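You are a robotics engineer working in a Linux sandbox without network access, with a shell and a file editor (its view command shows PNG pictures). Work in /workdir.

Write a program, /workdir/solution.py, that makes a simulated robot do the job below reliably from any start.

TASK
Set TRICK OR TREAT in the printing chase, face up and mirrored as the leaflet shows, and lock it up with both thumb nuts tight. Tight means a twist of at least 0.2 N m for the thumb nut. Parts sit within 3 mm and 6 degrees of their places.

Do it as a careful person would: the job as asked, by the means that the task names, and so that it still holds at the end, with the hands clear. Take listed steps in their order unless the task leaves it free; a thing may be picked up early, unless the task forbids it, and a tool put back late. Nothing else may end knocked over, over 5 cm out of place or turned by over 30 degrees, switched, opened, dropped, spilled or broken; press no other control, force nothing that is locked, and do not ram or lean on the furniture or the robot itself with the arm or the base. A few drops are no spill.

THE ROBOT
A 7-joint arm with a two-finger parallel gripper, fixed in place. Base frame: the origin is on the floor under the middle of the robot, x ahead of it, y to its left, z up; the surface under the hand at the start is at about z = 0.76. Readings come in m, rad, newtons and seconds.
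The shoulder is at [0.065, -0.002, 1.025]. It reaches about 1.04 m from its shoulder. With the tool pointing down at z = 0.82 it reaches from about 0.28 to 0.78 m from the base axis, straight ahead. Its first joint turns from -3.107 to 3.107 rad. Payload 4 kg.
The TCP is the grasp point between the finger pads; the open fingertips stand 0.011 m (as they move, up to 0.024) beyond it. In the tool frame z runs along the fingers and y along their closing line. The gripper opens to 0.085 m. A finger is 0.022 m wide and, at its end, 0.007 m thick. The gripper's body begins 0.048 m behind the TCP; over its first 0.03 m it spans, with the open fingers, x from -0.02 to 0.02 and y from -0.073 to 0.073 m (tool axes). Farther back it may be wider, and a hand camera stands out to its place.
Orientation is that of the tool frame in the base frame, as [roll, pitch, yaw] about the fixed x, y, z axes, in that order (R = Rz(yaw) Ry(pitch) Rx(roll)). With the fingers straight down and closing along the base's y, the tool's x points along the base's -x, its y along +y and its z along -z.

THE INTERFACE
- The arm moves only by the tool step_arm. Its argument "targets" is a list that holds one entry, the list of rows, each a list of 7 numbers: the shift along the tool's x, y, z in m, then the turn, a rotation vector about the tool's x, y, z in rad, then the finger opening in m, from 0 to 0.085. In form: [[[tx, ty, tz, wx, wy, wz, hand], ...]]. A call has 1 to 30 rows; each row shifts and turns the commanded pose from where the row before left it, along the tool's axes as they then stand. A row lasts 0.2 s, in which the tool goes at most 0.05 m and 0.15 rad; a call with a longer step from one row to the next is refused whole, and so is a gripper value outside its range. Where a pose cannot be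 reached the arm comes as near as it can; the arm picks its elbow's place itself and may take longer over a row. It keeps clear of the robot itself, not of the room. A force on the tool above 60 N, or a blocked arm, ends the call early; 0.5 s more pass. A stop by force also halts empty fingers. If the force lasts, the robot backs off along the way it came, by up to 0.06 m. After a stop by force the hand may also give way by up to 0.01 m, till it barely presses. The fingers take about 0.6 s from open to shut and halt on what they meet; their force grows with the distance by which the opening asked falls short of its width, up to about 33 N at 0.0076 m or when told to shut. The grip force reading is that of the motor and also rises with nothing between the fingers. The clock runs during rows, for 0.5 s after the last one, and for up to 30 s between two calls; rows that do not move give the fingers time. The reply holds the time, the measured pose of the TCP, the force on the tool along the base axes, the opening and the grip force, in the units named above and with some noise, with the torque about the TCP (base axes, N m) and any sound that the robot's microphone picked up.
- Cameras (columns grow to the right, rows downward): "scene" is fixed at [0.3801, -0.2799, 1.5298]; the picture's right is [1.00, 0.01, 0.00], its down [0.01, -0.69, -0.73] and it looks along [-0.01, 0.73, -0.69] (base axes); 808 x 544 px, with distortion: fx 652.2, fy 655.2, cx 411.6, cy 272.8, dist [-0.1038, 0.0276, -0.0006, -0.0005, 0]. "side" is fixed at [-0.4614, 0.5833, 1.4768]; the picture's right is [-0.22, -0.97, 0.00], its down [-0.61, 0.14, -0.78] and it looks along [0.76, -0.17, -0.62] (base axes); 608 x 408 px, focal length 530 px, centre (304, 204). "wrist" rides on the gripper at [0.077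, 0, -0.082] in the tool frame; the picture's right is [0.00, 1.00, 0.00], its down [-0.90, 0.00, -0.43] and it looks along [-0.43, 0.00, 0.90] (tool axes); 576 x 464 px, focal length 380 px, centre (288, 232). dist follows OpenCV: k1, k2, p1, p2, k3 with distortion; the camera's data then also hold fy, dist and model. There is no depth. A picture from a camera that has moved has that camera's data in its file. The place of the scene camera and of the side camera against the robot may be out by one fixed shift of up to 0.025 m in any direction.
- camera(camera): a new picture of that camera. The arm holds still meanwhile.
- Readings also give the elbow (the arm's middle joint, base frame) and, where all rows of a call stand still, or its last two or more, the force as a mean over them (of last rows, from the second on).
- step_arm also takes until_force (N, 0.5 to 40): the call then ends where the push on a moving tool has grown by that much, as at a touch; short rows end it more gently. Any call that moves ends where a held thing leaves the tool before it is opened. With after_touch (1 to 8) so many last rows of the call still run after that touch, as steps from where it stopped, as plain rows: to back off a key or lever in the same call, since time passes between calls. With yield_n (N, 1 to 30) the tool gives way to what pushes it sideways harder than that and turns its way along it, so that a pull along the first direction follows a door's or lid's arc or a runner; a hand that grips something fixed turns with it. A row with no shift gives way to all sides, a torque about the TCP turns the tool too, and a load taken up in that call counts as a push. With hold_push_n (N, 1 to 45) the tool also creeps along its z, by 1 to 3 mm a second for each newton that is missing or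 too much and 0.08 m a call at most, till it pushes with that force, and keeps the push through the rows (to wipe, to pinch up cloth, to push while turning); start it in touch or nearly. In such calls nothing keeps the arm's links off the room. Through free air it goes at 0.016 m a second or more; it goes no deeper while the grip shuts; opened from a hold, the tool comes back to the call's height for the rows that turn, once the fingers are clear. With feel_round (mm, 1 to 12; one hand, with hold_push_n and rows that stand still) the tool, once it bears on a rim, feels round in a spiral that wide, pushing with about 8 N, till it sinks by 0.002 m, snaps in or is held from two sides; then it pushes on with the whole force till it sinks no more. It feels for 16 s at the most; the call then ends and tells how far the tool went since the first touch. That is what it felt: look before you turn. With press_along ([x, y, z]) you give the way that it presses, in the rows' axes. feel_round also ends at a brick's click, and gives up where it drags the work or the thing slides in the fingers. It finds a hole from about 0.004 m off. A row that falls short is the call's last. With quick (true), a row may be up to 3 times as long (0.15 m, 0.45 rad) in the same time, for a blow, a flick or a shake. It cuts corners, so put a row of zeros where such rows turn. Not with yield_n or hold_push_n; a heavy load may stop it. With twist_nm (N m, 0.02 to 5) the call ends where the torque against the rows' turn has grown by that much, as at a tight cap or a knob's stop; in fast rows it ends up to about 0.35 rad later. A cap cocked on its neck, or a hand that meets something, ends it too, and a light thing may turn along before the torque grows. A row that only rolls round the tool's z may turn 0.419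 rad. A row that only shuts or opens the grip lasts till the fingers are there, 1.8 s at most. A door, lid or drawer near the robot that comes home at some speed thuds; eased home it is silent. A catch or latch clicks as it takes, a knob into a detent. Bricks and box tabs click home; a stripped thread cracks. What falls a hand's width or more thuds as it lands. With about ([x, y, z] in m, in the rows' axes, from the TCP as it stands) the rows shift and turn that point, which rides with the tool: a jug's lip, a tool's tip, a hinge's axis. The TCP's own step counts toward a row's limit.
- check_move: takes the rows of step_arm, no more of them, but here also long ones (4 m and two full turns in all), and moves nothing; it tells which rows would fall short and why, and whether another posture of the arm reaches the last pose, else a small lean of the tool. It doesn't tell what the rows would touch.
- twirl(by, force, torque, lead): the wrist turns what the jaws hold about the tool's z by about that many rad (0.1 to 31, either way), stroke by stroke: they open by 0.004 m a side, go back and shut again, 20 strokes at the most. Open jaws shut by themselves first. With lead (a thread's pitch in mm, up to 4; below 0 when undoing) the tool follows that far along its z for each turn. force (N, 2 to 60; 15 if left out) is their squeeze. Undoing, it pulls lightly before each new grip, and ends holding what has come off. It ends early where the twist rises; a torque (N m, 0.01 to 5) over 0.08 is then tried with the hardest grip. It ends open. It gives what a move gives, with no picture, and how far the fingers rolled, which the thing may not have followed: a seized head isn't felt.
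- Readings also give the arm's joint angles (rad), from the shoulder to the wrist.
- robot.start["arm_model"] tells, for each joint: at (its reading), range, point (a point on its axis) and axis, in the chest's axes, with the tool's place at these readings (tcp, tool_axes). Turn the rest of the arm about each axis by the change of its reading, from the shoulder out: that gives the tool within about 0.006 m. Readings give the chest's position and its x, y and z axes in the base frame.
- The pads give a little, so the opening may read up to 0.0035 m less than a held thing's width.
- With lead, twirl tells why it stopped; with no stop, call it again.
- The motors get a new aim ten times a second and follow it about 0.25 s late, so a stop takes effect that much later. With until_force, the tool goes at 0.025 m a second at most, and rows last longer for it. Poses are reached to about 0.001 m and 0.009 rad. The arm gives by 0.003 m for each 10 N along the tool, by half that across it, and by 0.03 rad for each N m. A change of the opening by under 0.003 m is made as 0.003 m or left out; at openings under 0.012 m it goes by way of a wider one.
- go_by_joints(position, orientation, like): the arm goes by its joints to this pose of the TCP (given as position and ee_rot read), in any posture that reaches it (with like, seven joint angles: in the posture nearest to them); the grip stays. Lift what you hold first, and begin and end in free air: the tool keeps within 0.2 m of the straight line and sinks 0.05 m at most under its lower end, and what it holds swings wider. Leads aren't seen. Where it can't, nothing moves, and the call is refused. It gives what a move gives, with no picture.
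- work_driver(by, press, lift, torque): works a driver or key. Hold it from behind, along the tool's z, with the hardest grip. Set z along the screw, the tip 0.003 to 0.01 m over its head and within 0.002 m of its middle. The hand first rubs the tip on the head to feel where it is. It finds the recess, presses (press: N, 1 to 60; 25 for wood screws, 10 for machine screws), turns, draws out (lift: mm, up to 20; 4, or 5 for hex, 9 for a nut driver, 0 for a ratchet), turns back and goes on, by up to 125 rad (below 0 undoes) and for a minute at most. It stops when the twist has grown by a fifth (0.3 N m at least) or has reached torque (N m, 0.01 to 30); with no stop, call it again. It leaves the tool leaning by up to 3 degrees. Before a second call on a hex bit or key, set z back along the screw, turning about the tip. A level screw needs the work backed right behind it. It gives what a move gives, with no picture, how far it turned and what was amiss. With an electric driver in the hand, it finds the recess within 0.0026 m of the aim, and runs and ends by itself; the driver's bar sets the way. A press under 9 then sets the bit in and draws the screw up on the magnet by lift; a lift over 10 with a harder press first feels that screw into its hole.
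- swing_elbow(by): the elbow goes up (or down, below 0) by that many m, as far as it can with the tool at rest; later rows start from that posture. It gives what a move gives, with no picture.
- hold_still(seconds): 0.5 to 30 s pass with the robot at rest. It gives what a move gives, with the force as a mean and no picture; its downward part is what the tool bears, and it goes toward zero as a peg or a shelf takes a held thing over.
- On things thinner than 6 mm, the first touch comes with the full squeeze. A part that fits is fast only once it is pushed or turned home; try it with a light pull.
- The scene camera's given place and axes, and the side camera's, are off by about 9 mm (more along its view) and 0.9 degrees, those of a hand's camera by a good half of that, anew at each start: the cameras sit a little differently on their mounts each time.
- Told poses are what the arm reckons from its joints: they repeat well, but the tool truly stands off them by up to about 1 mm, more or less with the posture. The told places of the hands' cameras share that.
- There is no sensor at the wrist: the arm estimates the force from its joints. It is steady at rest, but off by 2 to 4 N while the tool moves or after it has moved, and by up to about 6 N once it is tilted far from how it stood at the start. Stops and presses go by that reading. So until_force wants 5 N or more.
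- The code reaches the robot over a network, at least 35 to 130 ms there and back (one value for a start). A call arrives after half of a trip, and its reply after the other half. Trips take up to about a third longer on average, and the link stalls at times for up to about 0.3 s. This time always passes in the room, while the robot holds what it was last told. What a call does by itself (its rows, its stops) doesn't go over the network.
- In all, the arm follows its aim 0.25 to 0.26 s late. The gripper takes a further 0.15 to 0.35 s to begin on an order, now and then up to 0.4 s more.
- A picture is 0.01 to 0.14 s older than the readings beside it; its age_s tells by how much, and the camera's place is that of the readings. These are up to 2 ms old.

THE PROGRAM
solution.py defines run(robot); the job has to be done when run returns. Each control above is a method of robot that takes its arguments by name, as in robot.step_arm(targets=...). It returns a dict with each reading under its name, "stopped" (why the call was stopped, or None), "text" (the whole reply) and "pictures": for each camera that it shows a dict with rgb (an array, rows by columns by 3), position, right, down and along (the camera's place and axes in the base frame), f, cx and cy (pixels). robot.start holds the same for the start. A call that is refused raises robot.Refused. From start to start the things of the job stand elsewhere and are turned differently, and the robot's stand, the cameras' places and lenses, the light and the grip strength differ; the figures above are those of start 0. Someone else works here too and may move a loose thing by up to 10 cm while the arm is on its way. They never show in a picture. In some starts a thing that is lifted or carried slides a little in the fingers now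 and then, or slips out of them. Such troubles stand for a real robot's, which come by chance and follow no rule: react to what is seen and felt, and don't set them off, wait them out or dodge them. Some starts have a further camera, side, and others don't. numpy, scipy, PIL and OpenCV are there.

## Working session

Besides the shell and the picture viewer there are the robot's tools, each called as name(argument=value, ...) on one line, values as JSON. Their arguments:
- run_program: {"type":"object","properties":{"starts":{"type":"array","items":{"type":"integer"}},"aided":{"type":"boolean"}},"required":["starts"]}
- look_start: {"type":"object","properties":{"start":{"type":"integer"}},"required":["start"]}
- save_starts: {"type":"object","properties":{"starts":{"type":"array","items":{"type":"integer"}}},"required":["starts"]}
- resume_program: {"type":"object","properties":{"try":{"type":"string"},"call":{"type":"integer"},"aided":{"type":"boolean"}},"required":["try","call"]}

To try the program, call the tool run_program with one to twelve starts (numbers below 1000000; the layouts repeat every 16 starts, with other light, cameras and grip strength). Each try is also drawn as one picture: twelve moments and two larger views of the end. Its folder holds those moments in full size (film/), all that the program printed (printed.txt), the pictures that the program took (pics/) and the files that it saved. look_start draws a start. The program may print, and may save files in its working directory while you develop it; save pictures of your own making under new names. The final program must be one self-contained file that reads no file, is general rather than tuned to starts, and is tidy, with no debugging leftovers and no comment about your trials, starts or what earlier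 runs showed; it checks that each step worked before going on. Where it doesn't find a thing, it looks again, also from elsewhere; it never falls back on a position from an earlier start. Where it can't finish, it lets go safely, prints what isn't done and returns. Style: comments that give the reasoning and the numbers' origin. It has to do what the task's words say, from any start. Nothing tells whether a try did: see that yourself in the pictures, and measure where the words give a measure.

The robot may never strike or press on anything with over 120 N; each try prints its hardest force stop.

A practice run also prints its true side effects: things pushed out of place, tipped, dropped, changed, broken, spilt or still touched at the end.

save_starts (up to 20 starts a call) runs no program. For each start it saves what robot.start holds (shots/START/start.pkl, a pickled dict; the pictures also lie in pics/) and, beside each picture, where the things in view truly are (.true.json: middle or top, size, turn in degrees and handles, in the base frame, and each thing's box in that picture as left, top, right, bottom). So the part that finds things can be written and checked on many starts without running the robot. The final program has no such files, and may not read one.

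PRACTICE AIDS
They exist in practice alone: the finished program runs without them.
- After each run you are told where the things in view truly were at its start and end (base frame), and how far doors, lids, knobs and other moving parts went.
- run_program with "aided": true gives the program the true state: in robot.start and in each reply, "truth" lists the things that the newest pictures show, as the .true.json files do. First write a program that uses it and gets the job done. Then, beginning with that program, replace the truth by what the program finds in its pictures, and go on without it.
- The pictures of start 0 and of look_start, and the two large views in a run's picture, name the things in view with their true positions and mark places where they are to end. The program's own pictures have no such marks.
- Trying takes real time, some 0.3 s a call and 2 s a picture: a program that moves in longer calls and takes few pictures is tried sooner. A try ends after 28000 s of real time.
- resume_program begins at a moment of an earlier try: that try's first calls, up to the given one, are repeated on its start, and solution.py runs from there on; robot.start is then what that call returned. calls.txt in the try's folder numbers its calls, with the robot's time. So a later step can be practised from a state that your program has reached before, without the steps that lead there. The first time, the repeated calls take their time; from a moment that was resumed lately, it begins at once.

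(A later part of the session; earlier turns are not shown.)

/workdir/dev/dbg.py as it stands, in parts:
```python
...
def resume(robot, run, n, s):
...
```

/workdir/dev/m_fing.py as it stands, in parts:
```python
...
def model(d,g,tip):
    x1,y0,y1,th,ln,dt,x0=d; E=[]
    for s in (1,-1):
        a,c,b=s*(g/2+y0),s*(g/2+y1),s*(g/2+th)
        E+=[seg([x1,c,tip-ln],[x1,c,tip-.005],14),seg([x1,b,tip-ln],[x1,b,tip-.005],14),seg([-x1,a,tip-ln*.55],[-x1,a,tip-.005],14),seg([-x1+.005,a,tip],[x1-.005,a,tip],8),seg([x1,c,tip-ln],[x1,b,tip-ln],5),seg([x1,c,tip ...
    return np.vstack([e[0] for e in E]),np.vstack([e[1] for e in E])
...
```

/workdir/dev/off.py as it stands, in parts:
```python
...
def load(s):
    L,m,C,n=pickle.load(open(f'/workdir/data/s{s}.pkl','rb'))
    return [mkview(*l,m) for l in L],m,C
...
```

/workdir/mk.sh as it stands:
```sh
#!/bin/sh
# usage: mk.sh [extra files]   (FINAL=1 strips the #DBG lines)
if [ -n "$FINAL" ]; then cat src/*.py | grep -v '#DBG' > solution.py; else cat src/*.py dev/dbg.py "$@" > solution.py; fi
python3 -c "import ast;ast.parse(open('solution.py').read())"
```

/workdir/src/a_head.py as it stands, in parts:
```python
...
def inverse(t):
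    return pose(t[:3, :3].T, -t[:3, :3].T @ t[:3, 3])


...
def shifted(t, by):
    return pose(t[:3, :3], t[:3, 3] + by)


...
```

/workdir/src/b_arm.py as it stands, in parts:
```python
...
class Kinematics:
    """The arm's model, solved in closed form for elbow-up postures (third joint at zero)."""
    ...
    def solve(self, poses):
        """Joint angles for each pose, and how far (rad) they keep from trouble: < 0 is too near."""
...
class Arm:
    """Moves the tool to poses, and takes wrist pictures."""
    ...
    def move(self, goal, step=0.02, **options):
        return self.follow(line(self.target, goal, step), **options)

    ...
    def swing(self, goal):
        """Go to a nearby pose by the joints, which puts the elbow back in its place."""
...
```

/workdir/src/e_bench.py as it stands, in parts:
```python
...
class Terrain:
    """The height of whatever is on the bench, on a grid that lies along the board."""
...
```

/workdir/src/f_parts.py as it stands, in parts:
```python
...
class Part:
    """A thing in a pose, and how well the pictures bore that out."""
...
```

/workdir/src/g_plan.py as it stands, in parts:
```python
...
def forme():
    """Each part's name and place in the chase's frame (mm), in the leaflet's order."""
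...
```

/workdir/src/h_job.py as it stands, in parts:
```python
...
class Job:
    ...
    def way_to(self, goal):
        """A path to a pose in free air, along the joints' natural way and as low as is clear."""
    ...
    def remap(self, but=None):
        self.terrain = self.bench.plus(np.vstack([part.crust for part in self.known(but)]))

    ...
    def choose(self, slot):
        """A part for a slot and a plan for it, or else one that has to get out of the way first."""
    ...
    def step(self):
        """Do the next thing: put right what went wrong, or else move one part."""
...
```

```bash
cd /workdir && cat src/g_plan.py src/e_bench.py
```

```text
# ---------------------------------------------------------------------------------- grips

BACK = 0.05                                           # the hand comes in straight from this far
STEEPEST = 60 * DEG                                   # leaning more, the palm meets the table
# Room to leave: between each open pad and the part, and round the hand. Stereo makes things a few
# mm too big, so there may still be a way in where the terrain shows none.
AMPLE, FAIR, SCANT, BARE = (6 * MM, 4.5 * MM), (4 * MM, 3 * MM), (2.5 * MM, 1.5 * MM), (2.5 * MM, -3 * MM)


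def backed(tool, distance):
    return tool @ pose(position=-distance * Z)


def last_tips(name, face, down):
    """Where the fingertips may be, in a part's frame, for the grip that sets it in the chase.

    They stay 1.5 mm or more above the bars and walls (a block), the floor (a bar), the lock bar
    (its knob) or the type (a nut). On a block they also keep off its left-hand neighbour.
    """
    height = {"bar": 4.5, "lock": 14.5, "nut": 16.5}.get(name, 14.2) * MM + 11 * MM * abs(down[0])
    if name == "bar":
        return grid(span(-0.03, 0.03, 0.015), [0], [height])
    overhang = 11 * MM * abs(down[2]) + max(0, down[0]) * (FACE * MM + 0.003 - height)
    return [[max(0, face[:, 0].min() + overhang + 0.7 * MM) * (name in GLYPHS), 0, height]]


@functools.cache
def grips(name, last):
    """Ways to hold a part: the tool's poses in its frame, open and shut, then widths and costs.

    The hand may be pitched any way about the closing line. Far out, where the arm only reaches
    with the hand leaning, it may also come rolled a little; the pads then turn the part square.
    """
    shape, found = SHAPES[name], []
    pieces = shape.solids if name == "nut" and not last else shape.solids[-1:]   # body, knob or head
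    turns = range(0, 180, 15) if name == "nut" else [0] if last or name == "bar" else [0, 90]
    closings = [(piece, across, Z) for piece in pieces for across in turn(np.outer(turns, DEG * Z)) @ Y]
    if name in GLYPHS and not last:                   # a block may be held by its face and foot too
        closings.append((pieces[0] * [1, 1, FACE / BODY], Z, X))
    most = {"nut": 0, "bar": 30}.get(name, 18) if last else 180
    rolls = [0] if last or len(shape.solids) > 1 else [0, 7, -7, 14, -14]
    for (piece, across, up), pitch in itertools.product(closings, range(-most, most + 1, 6)):
        middle, width, side = piece.mean(0), np.ptp(piece @ across), np.cross(across, up)
        half = 4 * MM if name == "nut" else np.ptp(piece @ side) / 2
        face = grid(span(-half, half, MM), span((piece @ up).min(), (piece @ up).max(), MM)) @ [side, up]
        down = turn(pitch * DEG * across) @ -up
        sideways = np.cross(across, down)
        pad = grid(span(-0.011, 0.011, 0.002), span(-0.04, 0, 0.002), [width / 2 + 2 * MM]) \
            @ [sideways, down, across]
        offsets = span(-1, 1, 0.5) * (0.03 if name == "bar" else 0.008)
        squares = [np.c_[np.cross(y, down), y, down] for y in (across, -across)]
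        turned = [(roll, turn(roll * DEG * sideways) @ axes, axes) for roll in rolls for axes in squares]
        for tip in last_tips(name, face, down) if last else \
                middle + grid(span(-0.006, 0.009, 0.003), offsets) @ [down, sideways]:
            touch = np.sum((abs((face - tip) @ sideways) < 11 * MM) & ((face - tip) @ down < 0))
            if touch < 60 or len(shape.solids) > 1 and shape.gap(tip + pad).min() < 1.5 * MM:
                continue                              # too few square mm, or a wider piece in the way
            cost = 40 / touch + 10 * abs((tip - middle) @ sideways) + last * abs(pitch) / 40
            found += [(*(pose(axes, tip - fingertip(width) * axes[:, 2]) for axes in both), width,
                       cost + abs(roll) / 25) for roll, *both in turned if touch > 14 * abs(roll)]
    return tuple(np.array(column) for column in zip(*found))


@dataclasses.dataclass
class Plan:
    """How to hold a part, and where to take it: to its own place if last, else to the board."""
    approach: np.ndarray
    hold: np.ndarray
    width: float
    opening: float
    place: np.ndarray
    last: bool


class Planner:
    """Chooses grips that the arm can reach, and that keep the hand clear of a terrain."""

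    def __init__(self, model, terrain):
        self.model, self.terrain = model, terrain

    def strain(self, tools):
        """A cost for each pose of the tool, infinite if the arm can't come straight in to it."""
        tilt = angle(tools[:, :3, 2], -Z)
        room = np.full(len(tools), -1.0)
        near = tilt < STEEPEST
        if near.any():
            room[near] = np.minimum(*(self.model.solve(backed(tools[near], b))[1] for b in (0, BACK)))
        return np.where(room > 0, 0.6 * tilt ** 2 + 2 * np.maximum(0.25 - room, 0), np.inf)

    def clear(self, tool, width, room):
        gap, margin = room
        way = np.array([backed(tool, share * BACK) for share in (0, 0.2, 0.5, 1)])
        return all(self.terrain.clearance(carried(poses, hand_skin(round(opening / MM))), margin).min()
                   > 1.5 * MM for poses, opening in ((way[:1], width), (way, width + 2 * gap)))

    def direct(self, part, goals, room):
        """A grip that takes a part where it lies and also sets it in one of its goal poses."""
        holds, _, widths, costs = grips(part.name, True)
        ends = np.array([self.strain(goal @ holds) for goal in goals])
        costs = costs + self.strain(part.place @ holds) + ends.min(0)
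        for k in np.argsort(costs)[:np.isfinite(costs).sum()]:
            if self.clear(part.place @ holds[k], widths[k], room):
                return Plan(holds[k], holds[k], widths[k], widths[k] + 2 * room[0],
                            goals[ends[:, k].argmin()], True)
        return None

    def spots(self):
        """The freest spots on the board, preferring those at which the arm is at ease."""
        terrain = self.terrain
        free = ndimage.distance_transform_edt(terrain.heights < BOARD_TOP + 0.002) * terrain.CELL
        spots = apply(terrain.board, grid(span(-0.3, 0.3, 0.025), span(-0.05, 0.05, 0.025), [BOARD_TOP]))
        merit = np.minimum(free[terrain.cells(spots)[0]], 0.07) \
            - 0.5 * np.maximum(abs(norm(spots[:, :2]) - 0.6) - 0.07, 0)
        return spots[np.argsort(-merit)[:12]]

    def aside(self, part, slopes, room):
        """A grip that takes a part to a free spot, and rests it there at a slope from upright.

        Unless that is upright, the part is turned so that the hand can right it further.
        """
        approaches, holds, widths, costs = grips(part.name, False)
        ups = np.array([turn(slope * DEG * holds[:, :3, 1]) @ Z for slope in slopes])
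        if 90 in slopes:                              # held by face and foot, it rests on the far side
            flat = abs(holds[:, 2, 1]) > 0.9
            ups[:, flat] = -np.round(holds[flat, :3, 2] * np.sqrt(0.5))
        tilts = angle(holds[:, :3, 2], -ups)
        ups, tilt = ups[tilts.argmin(0), np.arange(len(holds))], tilts.min(0)
        costs = costs + self.strain(part.place @ approaches) \
            + np.where(tilt < STEEPEST, 0.6 * tilt ** 2, np.inf)
        dead_ends = set()
        for k in np.argsort(costs)[:np.isfinite(costs).sum()]:
            if not self.clear(part.place @ approaches[k], widths[k], room):
                continue
            for there in self.restings(part.name, holds[k], widths[k], ups[k], dead_ends):
                if there.lean < 0.1 or self.aside(there, stages(there)[-2], AMPLE):
                    return Plan(approaches[k], holds[k], widths[k], widths[k] + 2 * room[0],
                                there.place, False)
                dead_ends.add(tuple(there.place[:3, 2].round(1)))
        return None

    def restings(self, name, hold, width, up, dead_ends=()):
        """The ways, easiest first, to rest a held part on a free spot with one of its sides up."""
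        shape = SHAPES[name]
        if (apply(hold, hand_skin(round(width / MM))) @ up).min() < (shape.corners @ up).min() + 2.5 * MM:
            return                                    # the fingers would meet the board first
        rests = standing(shape, turn(span(0, 345, 15)[:, None] * DEG * Z) @ swing_onto(up, Z))
        places = np.array([shifted(rest, spot) for spot in self.spots for rest in rests])
        strains = self.strain(places @ hold) + 0.002 * np.arange(len(places))
        for k in np.argsort(strains)[:np.isfinite(strains).sum()]:
            there = Part(name, places[k])
            if tuple(there.place[:3, 2].round(1)) not in dead_ends \
                    and self.terrain.clearance(there.crust[::20], 0.018).min() > -0.003 \
                    and self.clear(there.place @ hold, width, AMPLE):
                yield there

    def anywhere(self, held, width):
        """A place on the board for a held part, the right way up if the grip allows it."""
        for up in (Z, X, -X, Y, -Y, -Z):
            for there in self.restings(held.name, inverse(held.place), width, up):
                return there.place
        raise Failed(f"there is nowhere to put the {held.name}")

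    def drag(self, part):
        """A pose in which the shut fingertips bear on a part, and a shift into the open, or None."""
        crust, axes = part.crust[::5], self.terrain.board[:3, :3]
        top = crust[crust[:, 2] > crust[:, 2].max() - 0.003].mean(0)
        tools = np.vstack([camera_poses(top, top - Z + lean * unit(top * [1, 1, 0]))
                           for lean in (0, 0.25, 0.5, 0.8, 1.2)])
        for tool, skin in zip(tools, carried(tools, hand_skin(0))):
            tool[:3, 3] += top - skin[skin[:, 2] < skin[:, 2].min() + MM].mean(0)

        def buried(shift, margin):
            return np.sum(self.terrain.clearance(crust + shift + MM * Z, margin) < 0)

        shifts = [length * way for length in (0.012, 0.024)
                  for way in turn(np.outer(span(0, 330, 30), DEG * Z)) @ axes[:, 0]
                  if max(buried(share * length * way, -MM) for share in (0.3, 0.6, 1)) <= buried(0, -MM) + 10]
        # Of equally free ways, take the one towards the board's middle and away from the table's edge.
        inward = unit(self.terrain.board[:3, 3] - top)
        outside = [abs(apply(self.terrain.back, top + shift)[1]) - BOARD_HALF[1] for shift in [0, *shifts]]
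        shifts = [shift for shift, out in zip(shifts, outside[1:]) if out < max(outside[0], -0.015)]
        strains = self.strain(tools)
        for shift in sorted(shifts, key=lambda shift: buried(shift, 0.012) - 1000 * shift @ inward):
            for tool in tools[np.argsort(strains)[:np.isfinite(strains).sum()]]:
                if all(self.clear(shifted(tool, share * shift), 0, (0, MM)) for share in (0, 1)):
                    return tool, shift
        return None

    def plan(self, part, goals):
        """Straight to its place if that leaves fair room, else by way of the board.

        A part that can only be reached at a low slant is laid on its side first.
        """
        plans = itertools.chain(
            (self.direct(part, goals, room) for room in (AMPLE, FAIR) if goals),
            (self.aside(part, slopes, room) for slopes in stages(part) for room in (AMPLE, FAIR)),
            (self.direct(part, goals, SCANT) for _ in goals[:1]),
            (self.aside(part, slopes, SCANT) for slopes in stages(part)),
            (self.aside(part, slopes, room) for room in (FAIR, SCANT, BARE) for slopes in stages(part, 2)))
        return next(filter(None, plans), None)


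def stages(part, least=1):
    """Slopes (degrees) at which a part can rest, from upright down to the way it lies now.

    The hand can turn a part by little more than a right angle at a time. A nut lies at 70 degrees,
    on its rim and its shank, or at 90 on its rim.
    """
    side = (70, -70, 90, -90) if part.name == "nut" else (90, -90)
    return [(0,), side, (180,)][:max(least, 1 + (part.lean > 45 * DEG) + (part.lean > 120 * DEG))]


# The leaflet's picture of the forme: mirror-image type, which reads from right to left.
ROWS = {46.8: "K C I R T", 0: "pumpkin R O bat", -46.8: "T A E R T"}


def forme():
    """Each part's name and place in the chase's frame (mm), in the leaflet's order."""
    places = [("bar", (50.8, side * GROOVE_Y, -GROOVE_DEPTH)) for side in (1, -1)]
    for y, row in ROWS.items():
        widths = [GLYPHS[name][0] for name in row.split()]
        places += [(name, (end - width / 2, y, 0))
                   for name, width, end in zip(row.split(), widths, np.cumsum(widths))]
    places += [("lock", (STUD_X, 0, 0))] + [("nut", (STUD_X, side * STUD_Y, 12)) for side in (1, -1)]
    return [Part(name, pose(position=np.multiply(place, MM))) for name, place in places]


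def alike(name, place):
    """The poses in which a part looks the same as in this one."""
    count = 24 if name == "nut" else 2 if name in TWO_WAY else 1
    return [place @ pose(turn(2 * np.pi * k / count * Z)) for k in range(count)]
# ---------------------------------------------------------------------------------- the bench

TABLE = 0.76                                          # about; the chase gives it more closely


def board_guesses(picture, height):
    """Likely poses of the board in a fixed camera's picture, best first.

    Seen from above it is a light oblong on a black top, with the darker chase in its middle.
    """
    cell = 0.008
    across = span(-1.2, 1.2, cell)
    places = grid(across, across, [height])
    local = (places - picture["position"]) @ np.array(
        [picture["right"], picture["down"], picture["along"]]).T
    flat = local[:, :2] / np.maximum(local[:, 2:], 1e-3)
    off = np.sum(flat ** 2, 1, keepdims=True)
    k1, k2 = picture.get("dist", [0, 0])[:2]
    pixels = flat * (1 + k1 * off + k2 * off ** 2) * [picture["f"], picture.get("fy", picture["f"])]
    pixels = np.where(off < 1, pixels + [picture["cx"], picture["cy"]], -9)
    light = np.log(picture["rgb"][..., 0].astype(np.float32) + 10)
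    top = sample(np.dstack([light, np.ones_like(light)]), pixels.reshape(len(across), -1, 2))
    window = span(-0.48, 0.48, cell)
    found = []
    for yaw in span(0, 175, 5) * DEG:
        u, v = (grid(window, window) @ turn(yaw * Z)[:2, :2]).T.reshape(2, len(window), -1)

        def mean(x, y, half_x, half_y):
            mask = ((abs(u - x) < half_x) & (abs(v - y) < half_y)).astype(np.float32)
            total, seen = np.moveaxis(cv2.filter2D(top, -1, mask / mask.sum()), 2, 0)
            return np.where(seen > 0.2, total / np.maximum(seen, 0.2), np.nan)

        chase, score = mean(0, 0, 0.07, 0.07), 1
        for side in (1, -1):
            flank = mean(side * 0.16, 0, 0.08, 0.09)
            end = mean(side * 0.3, 0, 0.06, 0.09) - mean(side * 0.42, 0, 0.04, 0.09)
            score = score * np.clip(flank - chase, 0, 0.5) \
                * np.clip(mean(0, side * 0.095, 0.07, 0.012) - chase, 0.02, 0.3) \
                * np.clip(flank - mean(0, side * 0.13, 0.3, 0.012), 0.1, 1) \
                * np.nan_to_num(np.clip(end, 0.1, 1.3), nan=0.5)
        score = np.nan_to_num(score).ravel() * (abs(norm(places[:, :2]) - 0.6) < 0.3)
        place = places[score.argmax()]
        behind = turn(yaw * Z)[:, 1] @ place > 0          # the board's y points away from the robot
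        found.append((score.max(), pose(turn((yaw if behind else yaw + np.pi) * Z), place)))
    guesses = []
    for _, guess in sorted(found, key=lambda item: -item[0]):
        if all(norm((guess - other)[:3, 3]) > 0.1 for other in guesses):
            guesses.append(guess)
    return guesses[:3]


class Terrain:
    """The height of whatever is on the bench, on a grid that lies along the board."""
    CELL = 0.0015
    LOW, HIGH = np.array([-0.75, -0.35]), np.array([0.75, 0.45])

    def __init__(self, board, heights=None):
        self.board, self.back = board, inverse(board)
        size = np.ceil((self.HIGH - self.LOW) / self.CELL).astype(int)
        self.heights = np.full(size, -1, np.float32) if heights is None else heights
        self.grown = {}

    @staticmethod
    def unknown(board):
        """What to assume before the survey: tall things behind the board, low ones elsewhere."""
        terrain = Terrain(board)
        terrain.heights[:] = np.where(terrain.places()[..., 1] > 0.22, 0.32, 0.1)
        return terrain

    @staticmethod
    def surveyed(board, points):
        """The table, the board, and the clutter that stereo points show beside and behind it."""
        terrain = Terrain(board)
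        x, y = np.moveaxis(terrain.places(), 2, 0)
        terrain.heights[:] = 0
        local = apply(terrain.back, points)
        points = points[(np.abs(local[:, :2]) > BOARD_HALF + 0.006).any(1)
                        & (local[:, 1] > -BOARD_HALF[1]) & (local[:, 2] > 0.005)]
        # False matches come as small specks; real things are 25 mm across at least.
        links = cKDTree(points).query_pairs(0.003, output_type="ndarray")
        count, label = sparse.csgraph.connected_components(
            sparse.coo_matrix((np.ones(len(links)), links.T), (len(points),) * 2), directed=False)
        points = points[np.bincount(label, minlength=count)[label] > 250]
        heights = cv2.morphologyEx(terrain.plus(points).heights, cv2.MORPH_CLOSE, np.ones((13, 3)))
        # Stereo only shows the foot of a tall thing. Take each to rise backwards as steeply as the
        # leaflet does (62 degrees), and take the unseen outskirts to be cluttered too.
        foot = np.where(heights > 0.028, heights - 2 * y, -0.4)
        slope = np.minimum(np.maximum.accumulate(foot, axis=1) + 2 * y, 0.3)
        terrain.heights[:] = np.maximum.reduce([
            heights, slope, 0.1 * (abs(x) > 0.58),
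            BOARD_TOP * ((abs(x) < BOARD_HALF[0]) & (abs(y) < BOARD_HALF[1]))])
        return terrain

    def cells(self, points):
        local = apply(self.back, points)
        index = ((local[..., :2] - self.LOW) / self.CELL).astype(int)
        return (np.clip(index[..., 0], 0, self.heights.shape[0] - 1),
                np.clip(index[..., 1], 0, self.heights.shape[1] - 1)), local[..., 2]

    def places(self):
        """The cells' middles in the board's frame."""
        return self.LOW + (np.stack(np.indices(self.heights.shape), -1) + 0.5) * self.CELL

    def plus(self, points):
        heights = self.heights.copy()
        np.maximum.at(heights, *self.cells(points))
        return Terrain(self.board, heights)

    def clearance(self, points, margin):
        """How high points are above the tallest thing within a margin (which may be < 0) of each."""
        if margin not in self.grown:
            size = 2 * int(round(abs(margin) / self.CELL)) + 1
            self.grown[margin] = (cv2.dilate if margin > 0 else cv2.erode)(
                self.heights, cv2.getStructuringElement(cv2.MORPH_ELLIPSE, (size, size)))
        index, height = self.cells(points)
        return height - self.grown[margin][index]


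@functools.cache
def hand_skin(millimetres):
    """Points on the hand at an opening, closest together on the fingertips."""
    steps = np.array([3, 3, 5, 5, 9, 9, 11, 15, 12, 10, 12]) * MM
    points = [box_skin(*box, step) for box, step in zip(hand_boxes(millimetres * MM), steps)]
    points[7][:, :2] *= np.minimum(1, 0.045 / (norm(points[7][:, :2]) + 1e-9))[:, None]  # it's round
    return np.vstack(points)


def carried(poses, points):
    """Points of the tool frame, at each of several poses."""
    return points @ poses[:, :3, :3].transpose(0, 2, 1) + poses[:, None, :3, 3]


def camera_poses(eye, target):
    """Camera poses at an eye that look at a target, rolled all the way round."""
    along = unit(target - eye)
    first = swing_onto(Z, along)
    return [pose(first @ turn(roll * Z), eye) for roll in span(0, 345, 15) * DEG]
```

```bash
cd /workdir && sed -n 255,292p src/h_job.py; ls runs | tail -8; ls runs/024* | head -30; cat dev/rep.py dev/at.py
```

```text
        place = min(alike(part.name, seen.place), key=lambda p: norm(turn_between(p, part.place)))
        if seen.merit < part.doubt or seen.name != part.name or norm(turn_between(place, part.place)) > 0.3:
            raise Failed(f"the {part.name} isn't lying as it was")
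        self.remap()
        tool = place @ plan.approach
        arm.move(backed(tool, 0.03), rest=0)
        if arm.move(tool, step=0.005, until_force=10):
            raise Failed(f"the fingers met something on their way to the {part.name}")
        arm.grasp(plan.width)
        self.misses = 0
        say("  width", round(arm.width / MM, 1), "of", plan.width / MM, six(tool, arm.tool), arm.force) #DBG
        # The pads centre the part between them, but not along them.
        short = apply(inverse(arm.tool), tool[:3, 3]) * [1, 0, 1]
        self.held = Part(part.name, shifted(inverse(plan.hold), short))
        skin = np.r_[hand_skin(round(plan.width / MM)), self.held.crust[::10]]
        path = min((line(tool, shifted(tool, BACK * way), 0.008)
                    for way in (unit(Z - tool[:3, 2]), -tool[:3, 2], Z)),
                   key=lambda path: np.sum(self.terrain.clearance(carried(path, skin), 0.0015) < 0)
                   + 1e6 * (arm.model.solve(path)[1].min() < -0.1))
        if arm.follow(path[:2], until_force=12, rest=0) or arm.follow(path[2:]):
            raise Failed(f"the {part.name} couldn't be lifted")

    def in_hand(self, view):
        """Measure the held part. The pads fix all but its slide and its turn between them.

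        One picture tells little of how far off it is, so it takes a clearly better fit to believe
        in a slide, and the more so the longer the slide.
        """
        name, place, axes = self.held.name, view.tool @ self.held.place, view.tool[:3, :3]
        options = dict(axes=axes, reaches=(6, 4, 3, 2, 1.5),
                       shown=max(0.05, 0.95 * in_sight(self.held.shape, place, view)[0].mean()))
        part = self.finder.measure(name, place, [view], [], **options,
                                   slack=np.array([1, 0.3, 0.1, 5, 3, 10]) * MM)
        pivot = apply(view.tool, (fingertip(self.arm.width) - 0.005) * Z)
        slides = [self.finder.measure(
            name, pose(turn(pitch * axes[:, 1]), pivot + axes @ [x, 0, z]) @ shifted(place, -pivot),
            [view], [], **options, slack=np.array([3, 0.5, 3, 10, 100, 10]) * MM)
            for x, z, pitch in grid(span(-0.004, 0.004, 0.004), span(0, 0.01, 0.005), span(-0.3, 0.3, 0.15))
023_start16
023_start18
023_start2
024_start0
024_start11
024_start16
024_start18
024_start2
runs/024_start0:
calls.txt
film
film.png
kept.pkl
log.txt
pics
printed.txt
solution.py
state1002.pkl
state1046.pkl
state1071.pkl
state1118.pkl
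state1148.pkl
state1195.pkl
state121.pkl
state1342.pkl
state1384.pkl
state1414.pkl
state1495.pkl
state1509.pkl
state1541.pkl
state1573.pkl
state1616.pkl
state219.pkl
state254.pkl
state332.pkl
state361.pkl
state401.pkl
state430.pkl
"""compact report of runs: rep.py 020"""
import sys,glob,re,os
import numpy as np
for r in sorted(glob.glob(f'/workdir/runs/{sys.argv[1]}*')):
    if not os.path.exists(r+'/log.txt'): print(r,'no log'); continue
    L=open(r+'/log.txt').read().split('\n')
    def col(tag,i): return np.array([float(l.split()[i]) for l in L if l.startswith(tag)] or [np.nan])
    sets=[l for l in L if l.startswith('  set')]
    off=np.array([[float(x) for x in l[l.index('[')+1:l.index(']')].split()] for l in sets] or [[0]*6])
    m=[(float(l.split()[3]),l.split()[1]) for l in sets]
    ch=col('  chase',1)
    print(os.path.basename(r),'picks',sum(l.startswith('pick') for l in L),'downs',sum(l.startswith('  down #') for l in L),'slid',sum('SLID' in l for l in L),
      'set min',min([x for x in m if x[1]!='lock'] or [0]),min([x for x in m if x[1]=='lock'] or [0]),'off',np.abs(off[:,:2]).max(0),'chase',ch.min(),'hand',col('  in hand',2).min(),'twirl',[l.split()[3] for l in L if l.startswith('  twirl') and 'None' not in l],[l.split()[1] for l in L if l.startswith('  snug')])
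    for l in L:
        if l.startswith('FAILED') or (l.startswith('stock') and 'missing []' not in l): print('    ',l[:110])
# at.py run:pattern ...   draws the kept picture that belongs to the n-th log line matching
import sys; args=sys.argv[1:]
exec(open('dev/kept.py').read().split("if __name__")[0])
TAG={'pick':'pick ','put':'  put ','set':'  set ','hover':'  in hand'}
ims=[];cache={}
for a in args:
    run,tag,pat=a.split(':'); run='runs/'+run
    if run not in cache: cache={run:kept(run)}
    K=[k for k in cache[run] if k['tag']==tag or tag=='hover' and k['tag']=='hand']
    L=[l for l in open(run+'/log.txt') if l.startswith(TAG[tag])]
    i=int(pat[1:]) if pat[0]=='@' else next(i for i,l in enumerate(L) if pat in l); k=K[i]
    v=kview(k); n,p=k['parts'][0]; c=v.project(apply(p,SHAPES[n].middle)); h=100 if n not in('bar','lock') else 200
    im=draw(v,[(SHAPES[n],p)],k=190/h,box=np.array([c[0]-h,c[1]-h,2*h,2*h])); cv2.putText(im,a[4:],(4,14),0,.5,(255,255,255)); ims.append(im)
sheet(ims,4)
```

```bash
cd /workdir && tail -40 runs/024_start18/log.txt | cut -c1-170; grep -n "go_by" runs/024_start18/calls.txt | tail -5 | cut -c1-300; sed -n 1066,1076p runs/024_start18/calls.txt | cut -c1-260; cat dev/dbg.py; cat dev/m_drop.py
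```

```text
close: [('A', 0.79, 1, array([-135.,   51.,    2.]))] 4 #999 t=2035
pick A lean 1 last True tilt 1 t=2045 #1003 seen A 0.84 [-0.21  0.46 -0.02  0.03  0.03 -0.01]
  width 30.0 of 30.0 [-0.06  0.38  0.57  0.02 -0.03 -0.2 ] [-0.7  1.8 -0.2]
  in hand 0.7 [ 0.13 -0.03 -0.   -0.08 -0.    0.23] or 0.7 [ 0.13 -0.03 -0.   -0.08 -0.    0.23]
  chase 0.72 [ 0.31  0.31 -0.    0.    0.    0.03]
  part [-0.52  0.27 39.76  0.18 -0.38 -0.17] room 1.6
  in hand 0.67 [-0.01  0.04 -0.   -0.06  0.    0.08] or 0.67 [-0.01  0.04 -0.   -0.06  0.    0.08]
  chase 0.67 [-0.05  0.1   0.    0.    0.    0.05]
  part [ 0.47 -0.19 17.53  0.22 -0.36 -0.32] room 1.6
   stop step_arm stopped in row 12: the force on the tool changed by as much as was asked; the commanded pose now lies on the row's line, as far along as the tool got [-0
  down #1019 [ 0.36 -0.39  1.14  0.16  0.2   0.17] [-0.5  0.2  0.2]
  home [ 0.36 -0.39  1.14  0.16  0.2   0.17] [-0.5  0.2  0.2]
  slid [0.33 0.11 1.26 0.1  0.15 0.06] [ 1.2 -2.   3.4]
  chase 0.68 [-0.23 -0.01  0.   -0.   -0.   -0.11]
  set A A 0.81 [ 1.18  0.21  0.01 -0.    0.01  0.72]
-- done 13 #1025
pick E lean 1 last True tilt 0 t=2102 #1032 seen E 0.8 [-0.58  0.48 -0.07 -0.    0.02 -0.9 ]
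  width 30.0 of 30.0 [-0.15  0.41  0.26 -0.12 -0.2   0.24] [-2.8  0.5  0.6]
  in hand 0.74 [ 0.44  0.03 -0.   -0.07  0.03  0.32] or 0.74 [ 0.44  0.03 -0.   -0.07  0.03  0.32]
  chase 0.69 [-0.38 -0.07  0.01  0.    0.    0.  ]
  part [-0.09  0.82 40.74  0.08  0.01 -0.44] room 2.0
  in hand 0.71 [-0.03 -0.02  0.   -0.02 -0.    0.13] or 0.71 [-0.03 -0.02  0.   -0.02 -0.    0.13]
  chase 0.67 [ 0.32  0.14 -0.    0.    0.    0.04]
  part [-0.24  0.76 17.71  0.06  0.03 -0.13] room 2.0
  down #1048 [ 0.04  0.81  1.2  -0.01  0.12 -0.06] [-2.9 -0.3  5.7]
  home [ 0.04  0.81  1.2  -0.01  0.12 -0.06] [-2.9 -0.3  5.7]
  slid [ 0.58  0.73  1.32  0.05 -0.06 -0.29] [ 1.1 -1.2  2. ]
  chase 0.69 [-0.03 -0.06  0.   -0.   -0.   -0.03]
  set E E 0.83 [ 1.11  0.97  0.02 -0.    0.    0.52]
-- done 14 #1054
pick R lean 90 last False tilt 42 t=2151 #1058 seen R 0.74 [ 1.28  1.2   0.02  0.03 -0.01 -0.01]
  width 22.0 of 22.000000000000004 [ 0.11  0.17 -0.02  0.2   0.22 -0.01] [-1.4 -0.2  1.4]
FAILED go_by_joints was refused: it found no way there; nothing moved #1069 t=2174
FAILED go_by_joints was refused: it found no way there; nothing moved #1072 t=2178
FAILED go_by_joints was refused: it found no way there; nothing moved #1075 t=2182
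FAILED go_by_joints was refused: it found no way there; nothing moved #1078 t=2186
FAILED go_by_joints was refused: it found no way there; nothing moved #1081 t=2190
FAILED go_by_joints was refused: it found no way there; nothing moved #1084 t=2193
FAILED go_by_joints was refused: it found no way there; nothing moved #1087 t=2197
   stop step_arm stopped in row 12: the force on the tool changed by as much as was asked; the commanded pose now lies on the row's line, as far along as the tool got [-1
1040:1040 2116.5 s go_by_joints
1042:1042 2122.0 s go_by_joints
1044:1044 2127.3 s go_by_joints
1057:1057 2151.1 s go_by_joints
1067:1067 2169.9 s go_by_joints
1066 2168.2 s step_arm
1067 2169.9 s go_by_joints
1068 2173.8 s step_arm
1069 2176.2 s step_arm
1070 2177.6 s step_arm
1071 2180.1 s step_arm
1072 2181.6 s step_arm
1073 2184.0 s step_arm
1074 2185.5 s step_arm
1075 2188.0 s step_arm
1076 2189.5 s step_arm


import pickle, time
np.set_printoptions(suppress=True, linewidth=200, precision=2)
_LOG = []
def say(*a):
    with open('log.txt', 'a') as f: print(*a, file=f)
def six(a, b, axes=None):
    axes = a[:3, :3] if axes is None else axes
    return np.r_[(b - a)[:3, 3] @ axes / MM, turn_between(a, b) @ axes / DEG].round(2)
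def keep(job, tag, views, **more):
    state = dict(tag=tag, views=[(v.rgb, v.tool, v.opening, v.focus, v.centre) for v in views], mount=job.arm.mount, **more)
    with open('kept.pkl', 'ab') as f: pickle.dump(state, f)
def dump(job):
    say(f"-- done {len(job.done)} #{job.arm.calls}")
    pickle.dump(dict(mount=job.arm.mount, told_mount=job.arm.told_mount, chase=job.chase.place, wood=job.finder.wood, bench=job.bench.heights.astype(np.float16),
        loose=[(p.name, p.place, p.merit) for p in job.loose], done={k: p.place for k, p in job.done.items()}, board=job.board), open(f'state{job.arm.calls}.pkl', 'wb'))

def resume(robot, run, n, s):
    now = robot.start
    start = pickle.load(open(f'/workdir/shots/{s}/start.pkl', 'rb'))
    robot.start = start
    job = Job(robot); arm = job.arm
    st = pickle.load(open(f'/workdir/runs/{run}/state{n}.pkl', 'rb'))
    arm.mount, arm.told_mount = st['mount'], st['told_mount']
    if 'position' not in now: now = robot.hold_still(seconds=0.5)
    arm.note(now); arm.aim = arm.told; arm.opening = arm.width
    job.chase = Part('chase', st['chase']); job.board = st['board']
    job.finder = Finder.__new__(Finder); job.finder.board, job.finder.wood = job.board, st['wood']
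    job.bench = Terrain(job.board, st['bench'].astype(np.float32))
    job.loose = [Part(*p) for p in st['loose']]; job.done = {k: Part(job.forme[k].name, st['done'][k] if isinstance(st['done'], dict) else job.forme[k].place) for k in st['done']}; arm.calls = n
    job.remap(); arm.picture()
    return job

# practice harness: drops parts over the chase, to exercise the recovery
_run = run
def run(robot):
    rng = np.random.default_rng(int(abs(robot.start['pictures']['scene']['position'][0]) * 1e6))
    dropped = {}
    aim_at = Job.aim_at
    def dropping(self, goal):
        arm, n = self.arm, len(self.done)
        if n not in dropped and arm.tool[2, 3] - self.chase.place[2, 3] > 0.02:
            dropped[n] = True
            if rng.random() < (0.8 if n >= 16 or n < 2 else 0.3):
                off = self.chase.place[:3, :3] @ [rng.uniform(-0.05, 0.015), rng.uniform(-0.03, 0.03), rng.uniform(0.004, 0.02)] * rng.choice([0.3, 1])
                arm.move(nudged(arm.target, np.r_[off, rng.normal(0, 0.12, 3)]))
                opening, arm.gripped = arm.opening, None
                arm.grip(arm.width + 0.012); arm.grip(opening); arm.aim = arm.told
                say("INJECT drop", self.held.name, (apply(inverse(self.chase.place), apply(arm.tool, self.held.middle)) / MM).round())
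                raise Failed("the part slipped out of the fingers")
        return aim_at(self, goal)
    Job.aim_at = dropping
    step, seen, shove_at = Job.step, set(), rng.integers(3, 30)
    def stepping(self):
        n, arm = len(self.done), self.arm
        if n not in seen and not self.held and self.lost is None:
            seen.add(n)
            if rng.random() < 0.08:
                self.misses = 2
            if n == shove_at:
                C = self.chase.place
                tools = np.array([shifted(t, -fingertip(0) * t[:3, 2]) for t in camera_poses(apply(C, [-0.03, 0.02, -0.004]), apply(C, [-0.03, 0.02, -1]))])
                tool = tools[Planner(arm.model, self.terrain).strain(tools).argmin()]
                arm.opening = 0; self.travel(backed(tool, 0.06))
                if not arm.feel_down(tool, 0.03):
                    arm.move(shifted(tool, 0.035 * C[:3, 0]), step=0.003, until_force=25); say("INJECT shove", arm.force)
                arm.move(shifted(arm.target, -0.004 * C[:3, 0])); arm.move(shifted(arm.target, 0.08 * Z))
        return step(self)
    Job.step = stepping
    _run(robot)
```

```bash
cd /workdir && cat dev/t_plan.py | head -40; cat dev/kept.py | head -30; ls shots | head -50 | tr '\n' ' '; ls runs/024_start18/pics | tail -4; head -c 600 runs/024_start18/printed.txt
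```

```text
exec(open('dev/off.py').read())
K=Kinematics(pickle.load(open('shots/0/start.pkl','rb')))
for s in map(int,sys.argv[1:]):
    V,m,C=load(s); t=time.time(); board=C@inverse(CHASE_ON_BOARD)
    P=np.load(f'data/p{s}.npy'); parts=[Part(*p) for p in pickle.load(open(f'data/f{s}.pkl','rb'))]
    for p in parts: P=P[p.gap(P)>.009]
    bench=Terrain.surveyed(board,P).plus(Part('chase',C).crust); done=[]; out=[]
    for slot in forme():
        goals=alike(slot.name,C@slot.place)
        def pl(p): return Planner(K,bench.plus(np.vstack([q.crust for q in parts+done if q is not p]))).plan(p,goals)
        cands=[(pl(p),p) for p in parts if p.name==slot.name]
        plan,p=max(cands,key=lambda c:(c[0] is not None, c[0] and c[0].last))
        txt=''
        for i in range(4):
            if plan is None: txt+=' NONE'; break
            tl=lambda T: round(angle((T@plan.hold)[:3,2],-Z)/DEG)
            gap=round((plan.opening-plan.width)/2e-3,1)
            if plan.last:
                if gap<6 or tl(plan.place)>6 or tl(p.place)>26: txt+=f' d{tl(p.place)}>{tl(plan.place)}g{gap:g}'
                break
            txt+=f' [L{p.lean/DEG:.0f} r{norm(p.middle[:2]):.2f} {tl(p.place)}>{tl(plan.place)}g{gap:g}w{plan.width*1e3:.0f}]'
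            p.place=plan.place; plan=pl(p)
        if txt: out.append(slot.name+txt+';')
        parts.remove(p); done.append(Part(slot.name,goals[0]))
    print(s,'%.0fs'%(time.time()-t),*out,flush=True)
exec(open('dev/off.py').read())
def kept(run):
    out=[]
    with open(f'/workdir/{run}/kept.pkl','rb') as f:
        while True:
            try: out.append(pickle.load(f))
            except EOFError: return out
def kview(k,i=0): return mkview(*k['views'][i],k['mount'])
if __name__=='__main__':
    K=kept(sys.argv[1])
    if len(sys.argv)==2: print(' '.join(f"{i}:{k['tag']}-{k['parts'][0][0]}" for i,k in enumerate(K)))
    else:
        idx=list(map(int,sys.argv[2:])); ims=[]
        for i in idx:
            v=kview(K[i]); ims.append(draw(v,[(SHAPES[n],p) for n,p in K[i]['parts']],k=1.25,box=np.array([88,60,400,400])))
        sheet(ims,3)
0 1 10 1001 11 12 13 14 15 16 19 2 20002 22 23 25 3 300013 36 4 42 46 5 6 7 8 9 996_wrist.json
996_wrist.png
998_wrist.json
998_wrist.png
Trying again: the part slipped out of the fingers.
Trying again: the part slipped out of the fingers.
Trying again: the part slipped out of the fingers.
Trying again: the part slipped out of the fingers.
Trying again: the part slipped out of the fingers.
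Trying again: the part slipped out of the fingers.
Trying again: the part slipped out of the fingers.
Trying again: the A isn't lying as it was.
Trying again: go_by_joints was refused: it found no way there; nothing moved.
Trying again: go_by_joints was refused: it found no way there; nothing moved.
Trying again: go_by_joints was refused: it f
```

```bash
cd /workdir && export OMP_NUM_THREADS=1 OPENCV_FOR_THREADS_NUM=1 && cat > dev/t_way.py <<'EOF'
exec(open('dev/off.py').read())
run,n,s,name=sys.argv[1:5]
start=pickle.load(open(f'shots/{s}/start.pkl','rb'))
K=Kinematics(start)
st=pickle.load(open(f'runs/{run}/state{n}.pkl','rb'))
class R: pass
r=R(); r.start=start
job=Job(r); arm=job.arm
job.chase=Part('chase',st['chase']); job.board=st['board']; job.bench=Terrain(job.board,st['bench'].astype(np.float32))
job.loose=[Part(*p) for p in st['loose']]; job.done={k:Part(job.forme[k].name,v) for k,v in st['done'].items()}
job.remap()
part,plan=job.choose(job.forme[len(job.done)])
print(part.name,part.middle,plan.place[:3,3])
a=shifted(part.place@plan.hold,0.05*Z); b=shifted(plan.place@plan.hold,0.035*Z)
print(K.solve([a,b])); print(K.limits)
job.loose.remove(part); job.remap(); job.held=Part(part.name,inverse(plan.hold)); arm.aim=arm.told=a; arm.joints=K.solve(a)[0][0]; arm.width=arm.opening=plan.width
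path=job.way_to(b); q,room=K.solve(path)
for k in range(0,len(path),3): print(k,path[k,:3,3].round(3),q[k].round(2),room[k].round(2))
print([len(p) for p in np.array_split(path,1+len(path)//16)])
EOF
python3 dev/t_way.py 024_start18 1054 2 R; sed -n 1060,1069p runs/024_start18/calls.txt
```

```text
R [0.228 0.517 0.781] [0.281 0.604 0.765]
(array([[ 1.562,  0.63 ,  0.   ,  2.135,  1.881,  0.543,  0.554],
       [ 0.913,  0.831,  0.   ,  1.795, -1.676,  0.636,  2.421]]), array([0.243, 0.336]))
[[-3.054  3.054]
 [-2.199  2.199]
 [-3.054  3.054]
 [ 0.035  2.531]
 [-3.054  3.054]
 [-2.042  2.042]
 [-3.054  3.054]]
0 [0.217 0.507 0.844] [1.57 0.64 0.   2.09 1.71 0.55 0.67] 0.25
3 [0.221 0.513 0.843] [1.58 0.67 0.   1.93 1.27 0.61 0.99] 0.31
6 [0.226 0.518 0.841] [1.57 0.71 0.   1.76 0.94 0.72 1.22] 0.42
9 [0.23  0.524 0.84 ] [1.53 0.75 0.   1.6  0.7  0.85 1.36] 0.55
12 [0.235 0.529 0.839] [1.48 0.8  0.   1.44 0.52 0.98 1.45] 0.68
15 [0.239 0.535 0.838] [1.42 0.85 0.   1.3  0.37 1.11 1.5 ] 0.81
18 [0.244 0.541 0.837] [1.36 0.9  0.   1.17 0.23 1.2  1.53] 0.76
21 [0.248 0.546 0.836] [1.29 0.93 0.   1.09 0.1  1.27 1.53] 0.69
24 [0.253 0.552 0.835] [ 1.22  0.95  0.    1.05 -0.03  1.29  1.53] 0.65
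27 [0.257 0.558 0.834] [ 1.15  0.95  0.    1.06 -0.16  1.26  1.52] 0.66
30 [0.262 0.563 0.833] [ 1.08  0.93  0.    1.12 -0.3   1.19  1.54] 0.72
33 [0.266 0.569 0.832] [ 1.02  0.91  0.    1.22 -0.46  1.08  1.58] 0.78
36 [0.271 0.575 0.831] [ 0.97  0.88  0.    1.35 -0.64  0.95  1.67] 0.65
39 [0.275 0.58  0.83 ] [ 0.93  0.85  0.    1.49 -0.88  0.81  1.82] 0.51
42 [0.28  0.586 0.829] [ 0.91  0.84  0.    1.65 -1.22  0.69  2.07] 0.39
45 [0.284 0.591 0.828] [ 0.91  0.83  0.    1.8  -1.68  0.64  2.42] 0.34
[16, 15, 15]
1060 2154.6 s step_arm
1061 2156.1 s step_arm
1062 2157.2 s step_arm
1063 2158.4 s step_arm
1064 2160.2 s step_arm
1065 2164.3 s step_arm
1066 2168.2 s step_arm
1067 2169.9 s go_by_joints
1068 2173.8 s step_arm
1069 2176.2 s step_arm
```

save_starts(starts=[18])

```text
shots/18: start.pkl, pics/000_scene.true.json, pics/000_wrist.true.json, pics/000_side.true.json
```

```bash
cd /workdir && cat > dev/m_res.py <<'EOF'

def run(robot):
    job = resume(robot, '024_start18', 1054, 18); arm = job.arm
    call = Arm.call
    def logged(self, control, **a):
        try:
            return call(self, control, **a)
        finally:
            print(self.calls, control, self.joints, self.model.solve(self.aim)[0][0], self.reply['stopped'], np.array(self.reply['elbow']), a.get('like'))
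    Arm.call = logged
    try:
        job.step()
    except Failed as f:
        print("FAILED", f)
        for by in (0.1, 0.1):
            try: arm.call("swing_elbow", by=by)
            except Failed as f: print(f)
        try: arm.swing(arm.target)
        except Failed as f: print(f)
        arm.move(shifted(arm.target, 0.15 * Z))
        try: arm.swing(arm.target)
        except Failed as f: print(f)
EOF
./mk.sh dev/m_res.py
```

```text
(no output)
```

resume_program(try="024_start18", call=1054, aided=true)

```text
start 18: the program ran to its end; ended at 2183 s after 21 calls; force stops 0; side effects: ty sort08 is still touched; picture: runs/026_start18/film.png
truly, at the start (base frame, m): spacing bar middle [0.667, 0.318, 0.772], turned 158.0 degrees; spacing bar middle [0.485, 0.223, 0.773], turned 135.0 degrees; wood letter block middle [0.267, 0.479, 0.778], turned 16.0 degrees; wood letter block middle [0.109, 0.659, 0.778], turned 146.0 degrees; wood letter block middle [0.208, 0.461, 0.778], turned 179.0 degrees; wood letter block middle [0.542, 0.247, 0.778], turned -69.0 degrees; wood letter block middle [0.444, 0.527, 0.778], turned 167.0 degrees; pumpkin block middle [0.272, 0.366, 0.775], turned -142.0 degrees; wood letter block middle [0.045, 0.665, 0.772], turned -53.0 degrees; wood letter block middle [0.674, 0.185, 0.776], turned 21.0 degrees; bat block middle [0.274, 0.591, 0.778], turned -103.0 degrees; wood letter block middle [0.069, 0.711, 0.772], turned 149.0 degrees; wood letter block middle [0.27, 0.662, 0.778], turned -127.0 degrees; wood letter block middle [0.424, 0.295, 0.778], turned 107.0 degrees; wood letter block middle [0.282, 0.719, 0.772], turned -64.0 degrees; wood letter block middle [0.377, 0.591, 0.778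], turned 102.0 degrees
truly, at the end (base frame, m): spacing bar middle [0.359, 0.422, 0.781], turned 135.0 degrees; spacing bar middle [0.392, 0.455, 0.78], turned 135.0 degrees; wood letter block middle [0.381, 0.498, 0.788], turned -45.0 degrees; wood letter block middle [0.396, 0.483, 0.788], turned -45.0 degrees; wood letter block middle [0.408, 0.471, 0.788], turned 135.0 degrees; wood letter block middle [0.421, 0.459, 0.788], turned -45.0 degrees; wood letter block middle [0.314, 0.433, 0.788], turned -45.0 degrees; pumpkin block middle [0.348, 0.465, 0.788], turned -45.0 degrees; wood letter block middle [0.28, 0.604, 0.963], turned 15.0 degrees; wood letter block middle [0.381, 0.432, 0.788], turned 135.0 degrees; bat block middle [0.4, 0.414, 0.788], turned -45.0 degrees; wood letter block middle [0.413, 0.544, 0.781], turned 55.0 degrees; wood letter block middle [0.328, 0.419, 0.788], turned -45.0 degrees; wood letter block middle [0.342, 0.406, 0.788], turned -45.0 degrees; wood letter block middle [0.365, 0.448, 0.788], turned -45.0 degrees; wood letter block middle [0.436, 0.444, 0.788], turned -45.0 degrees
] None [0.07 0.27 1.35] None
1061 step_arm [ 1.52  0.77 -0.05  2.14  2.08  0.62  0.34] [1.56 0.77 0.   2.14 2.09 0.6  0.32] None [0.08 0.29 1.33] None
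1062 step_arm [ 1.52  0.77 -0.05  2.13  2.06  0.62  0.35] [1.56 0.77 0.   2.14 2.09 0.6  0.32] None [0.08 0.29 1.33] None
1063 step_arm [ 1.52  0.77 -0.05  2.13  2.06  0.62  0.35] [1.56 0.77 0.   2.14 2.09 0.6  0.32] None [0.08 0.29 1.33] None
1064 step_arm [ 1.54  0.73 -0.04  2.15  2.02  0.61  0.39] [1.57 0.73 0.   2.15 2.04 0.59 0.36] None [0.07 0.28 1.34] None
1065 step_arm [ 1.58  0.63 -0.03  2.17  1.88  0.58  0.52] [1.59 0.63 0.   2.17 1.89 0.56 0.5 ] None [0.06 0.25 1.36] None
1066 step_arm [ 1.33  0.87 -0.21  1.29  0.54  1.18  1.37] [1.44 0.86 0.   1.3  0.37 1.13 1.48] None [0.14 0.31 1.3 ] None
1067 step_arm [ 0.91  0.98 -0.39  1.1   0.04  1.19  1.32] [ 1.08  0.94  0.    1.11 -0.3   1.22  1.53] None [0.28 0.27 1.26] None
1068 go_by_joints [ 1.07  0.94 -0.04  1.11 -0.27  1.21  1.5 ] [ 1.08  0.94  0.    1.11 -0.3   1.22  1.53] None [0.23 0.3  1.27] [1.0837484160127284, 0.9424947889395202, 0.0, 1.1061576272695544, -0.3000747008916614, 1.2150593506770162, 1.5259181358096823]
1069 step_arm [ 0.44  1.02 -0.78  1.77 -1.04  0.09  2.1 ] [ 0.91  0.83  0.    1.79 -1.68  0.64  2.42] None [0.39 0.14 1.25] None
1070 go_by_joints [ 0.44  1.02 -0.78  1.77 -1.04  0.09  2.1 ] [ 0.91  0.83  0.    1.79 -1.68  0.64  2.42] None [0.39 0.14 1.25] [0.9130695003430779, 0.8319588958818768, 0.0, 1.793891766801509, -1.6752180037488524, 0.6363928793644807, 2.4208908484607967]
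FAILED go_by_joints was refused: it found no way there; nothing moved
1071 swing_elbow [ 0.84  0.84 -0.11  1.79 -1.65  0.56  2.44] [ 0.91  0.83  0.    1.79 -1.68  0.64  2.42] None [0.27 0.23 1.31] None
1072 swing_elbow [ 0.84  0.84 -0.11  1.79 -1.65  0.56  2.44] [ 0.91  0.83  0.    1.79 -1.68  0.64  2.42] None [0.27 0.23 1.31] None
1073 go_by_joints [ 0.9   0.83 -0.02  1.79 -1.67  0.63  2.43] [ 0.91  0.83  0.    1.79 -1.68  0.64  2.42] None [0.26 0.24 1.31] [0.9130695003430779, 0.8319588958818768, 0.0, 1.793891766801509, -1.6752180037488524, 0.6363928793644807, 2.4208908484607967]
1074 step_arm [ 0.96  0.56  0.07  1.7  -1.22  0.72  1.83] [ 0.91  0.55  0.    1.7  -1.19  0.69  1.81] None [0.19 0.18 1.38] None
1075 go_by_joints [ 0.96  0.56  0.07  1.7  -1.23  0.72  1.83] [ 0.91  0.55  0.    1.7  -1.19  0.69  1.81] None [0.19 0.18 1.38] [0.9130695003430773, 0.5549621536846053, 0.0, 1.6960498665882158, -1.1897310749807815, 0.6902563974956356, 1.8121089792865719]
```

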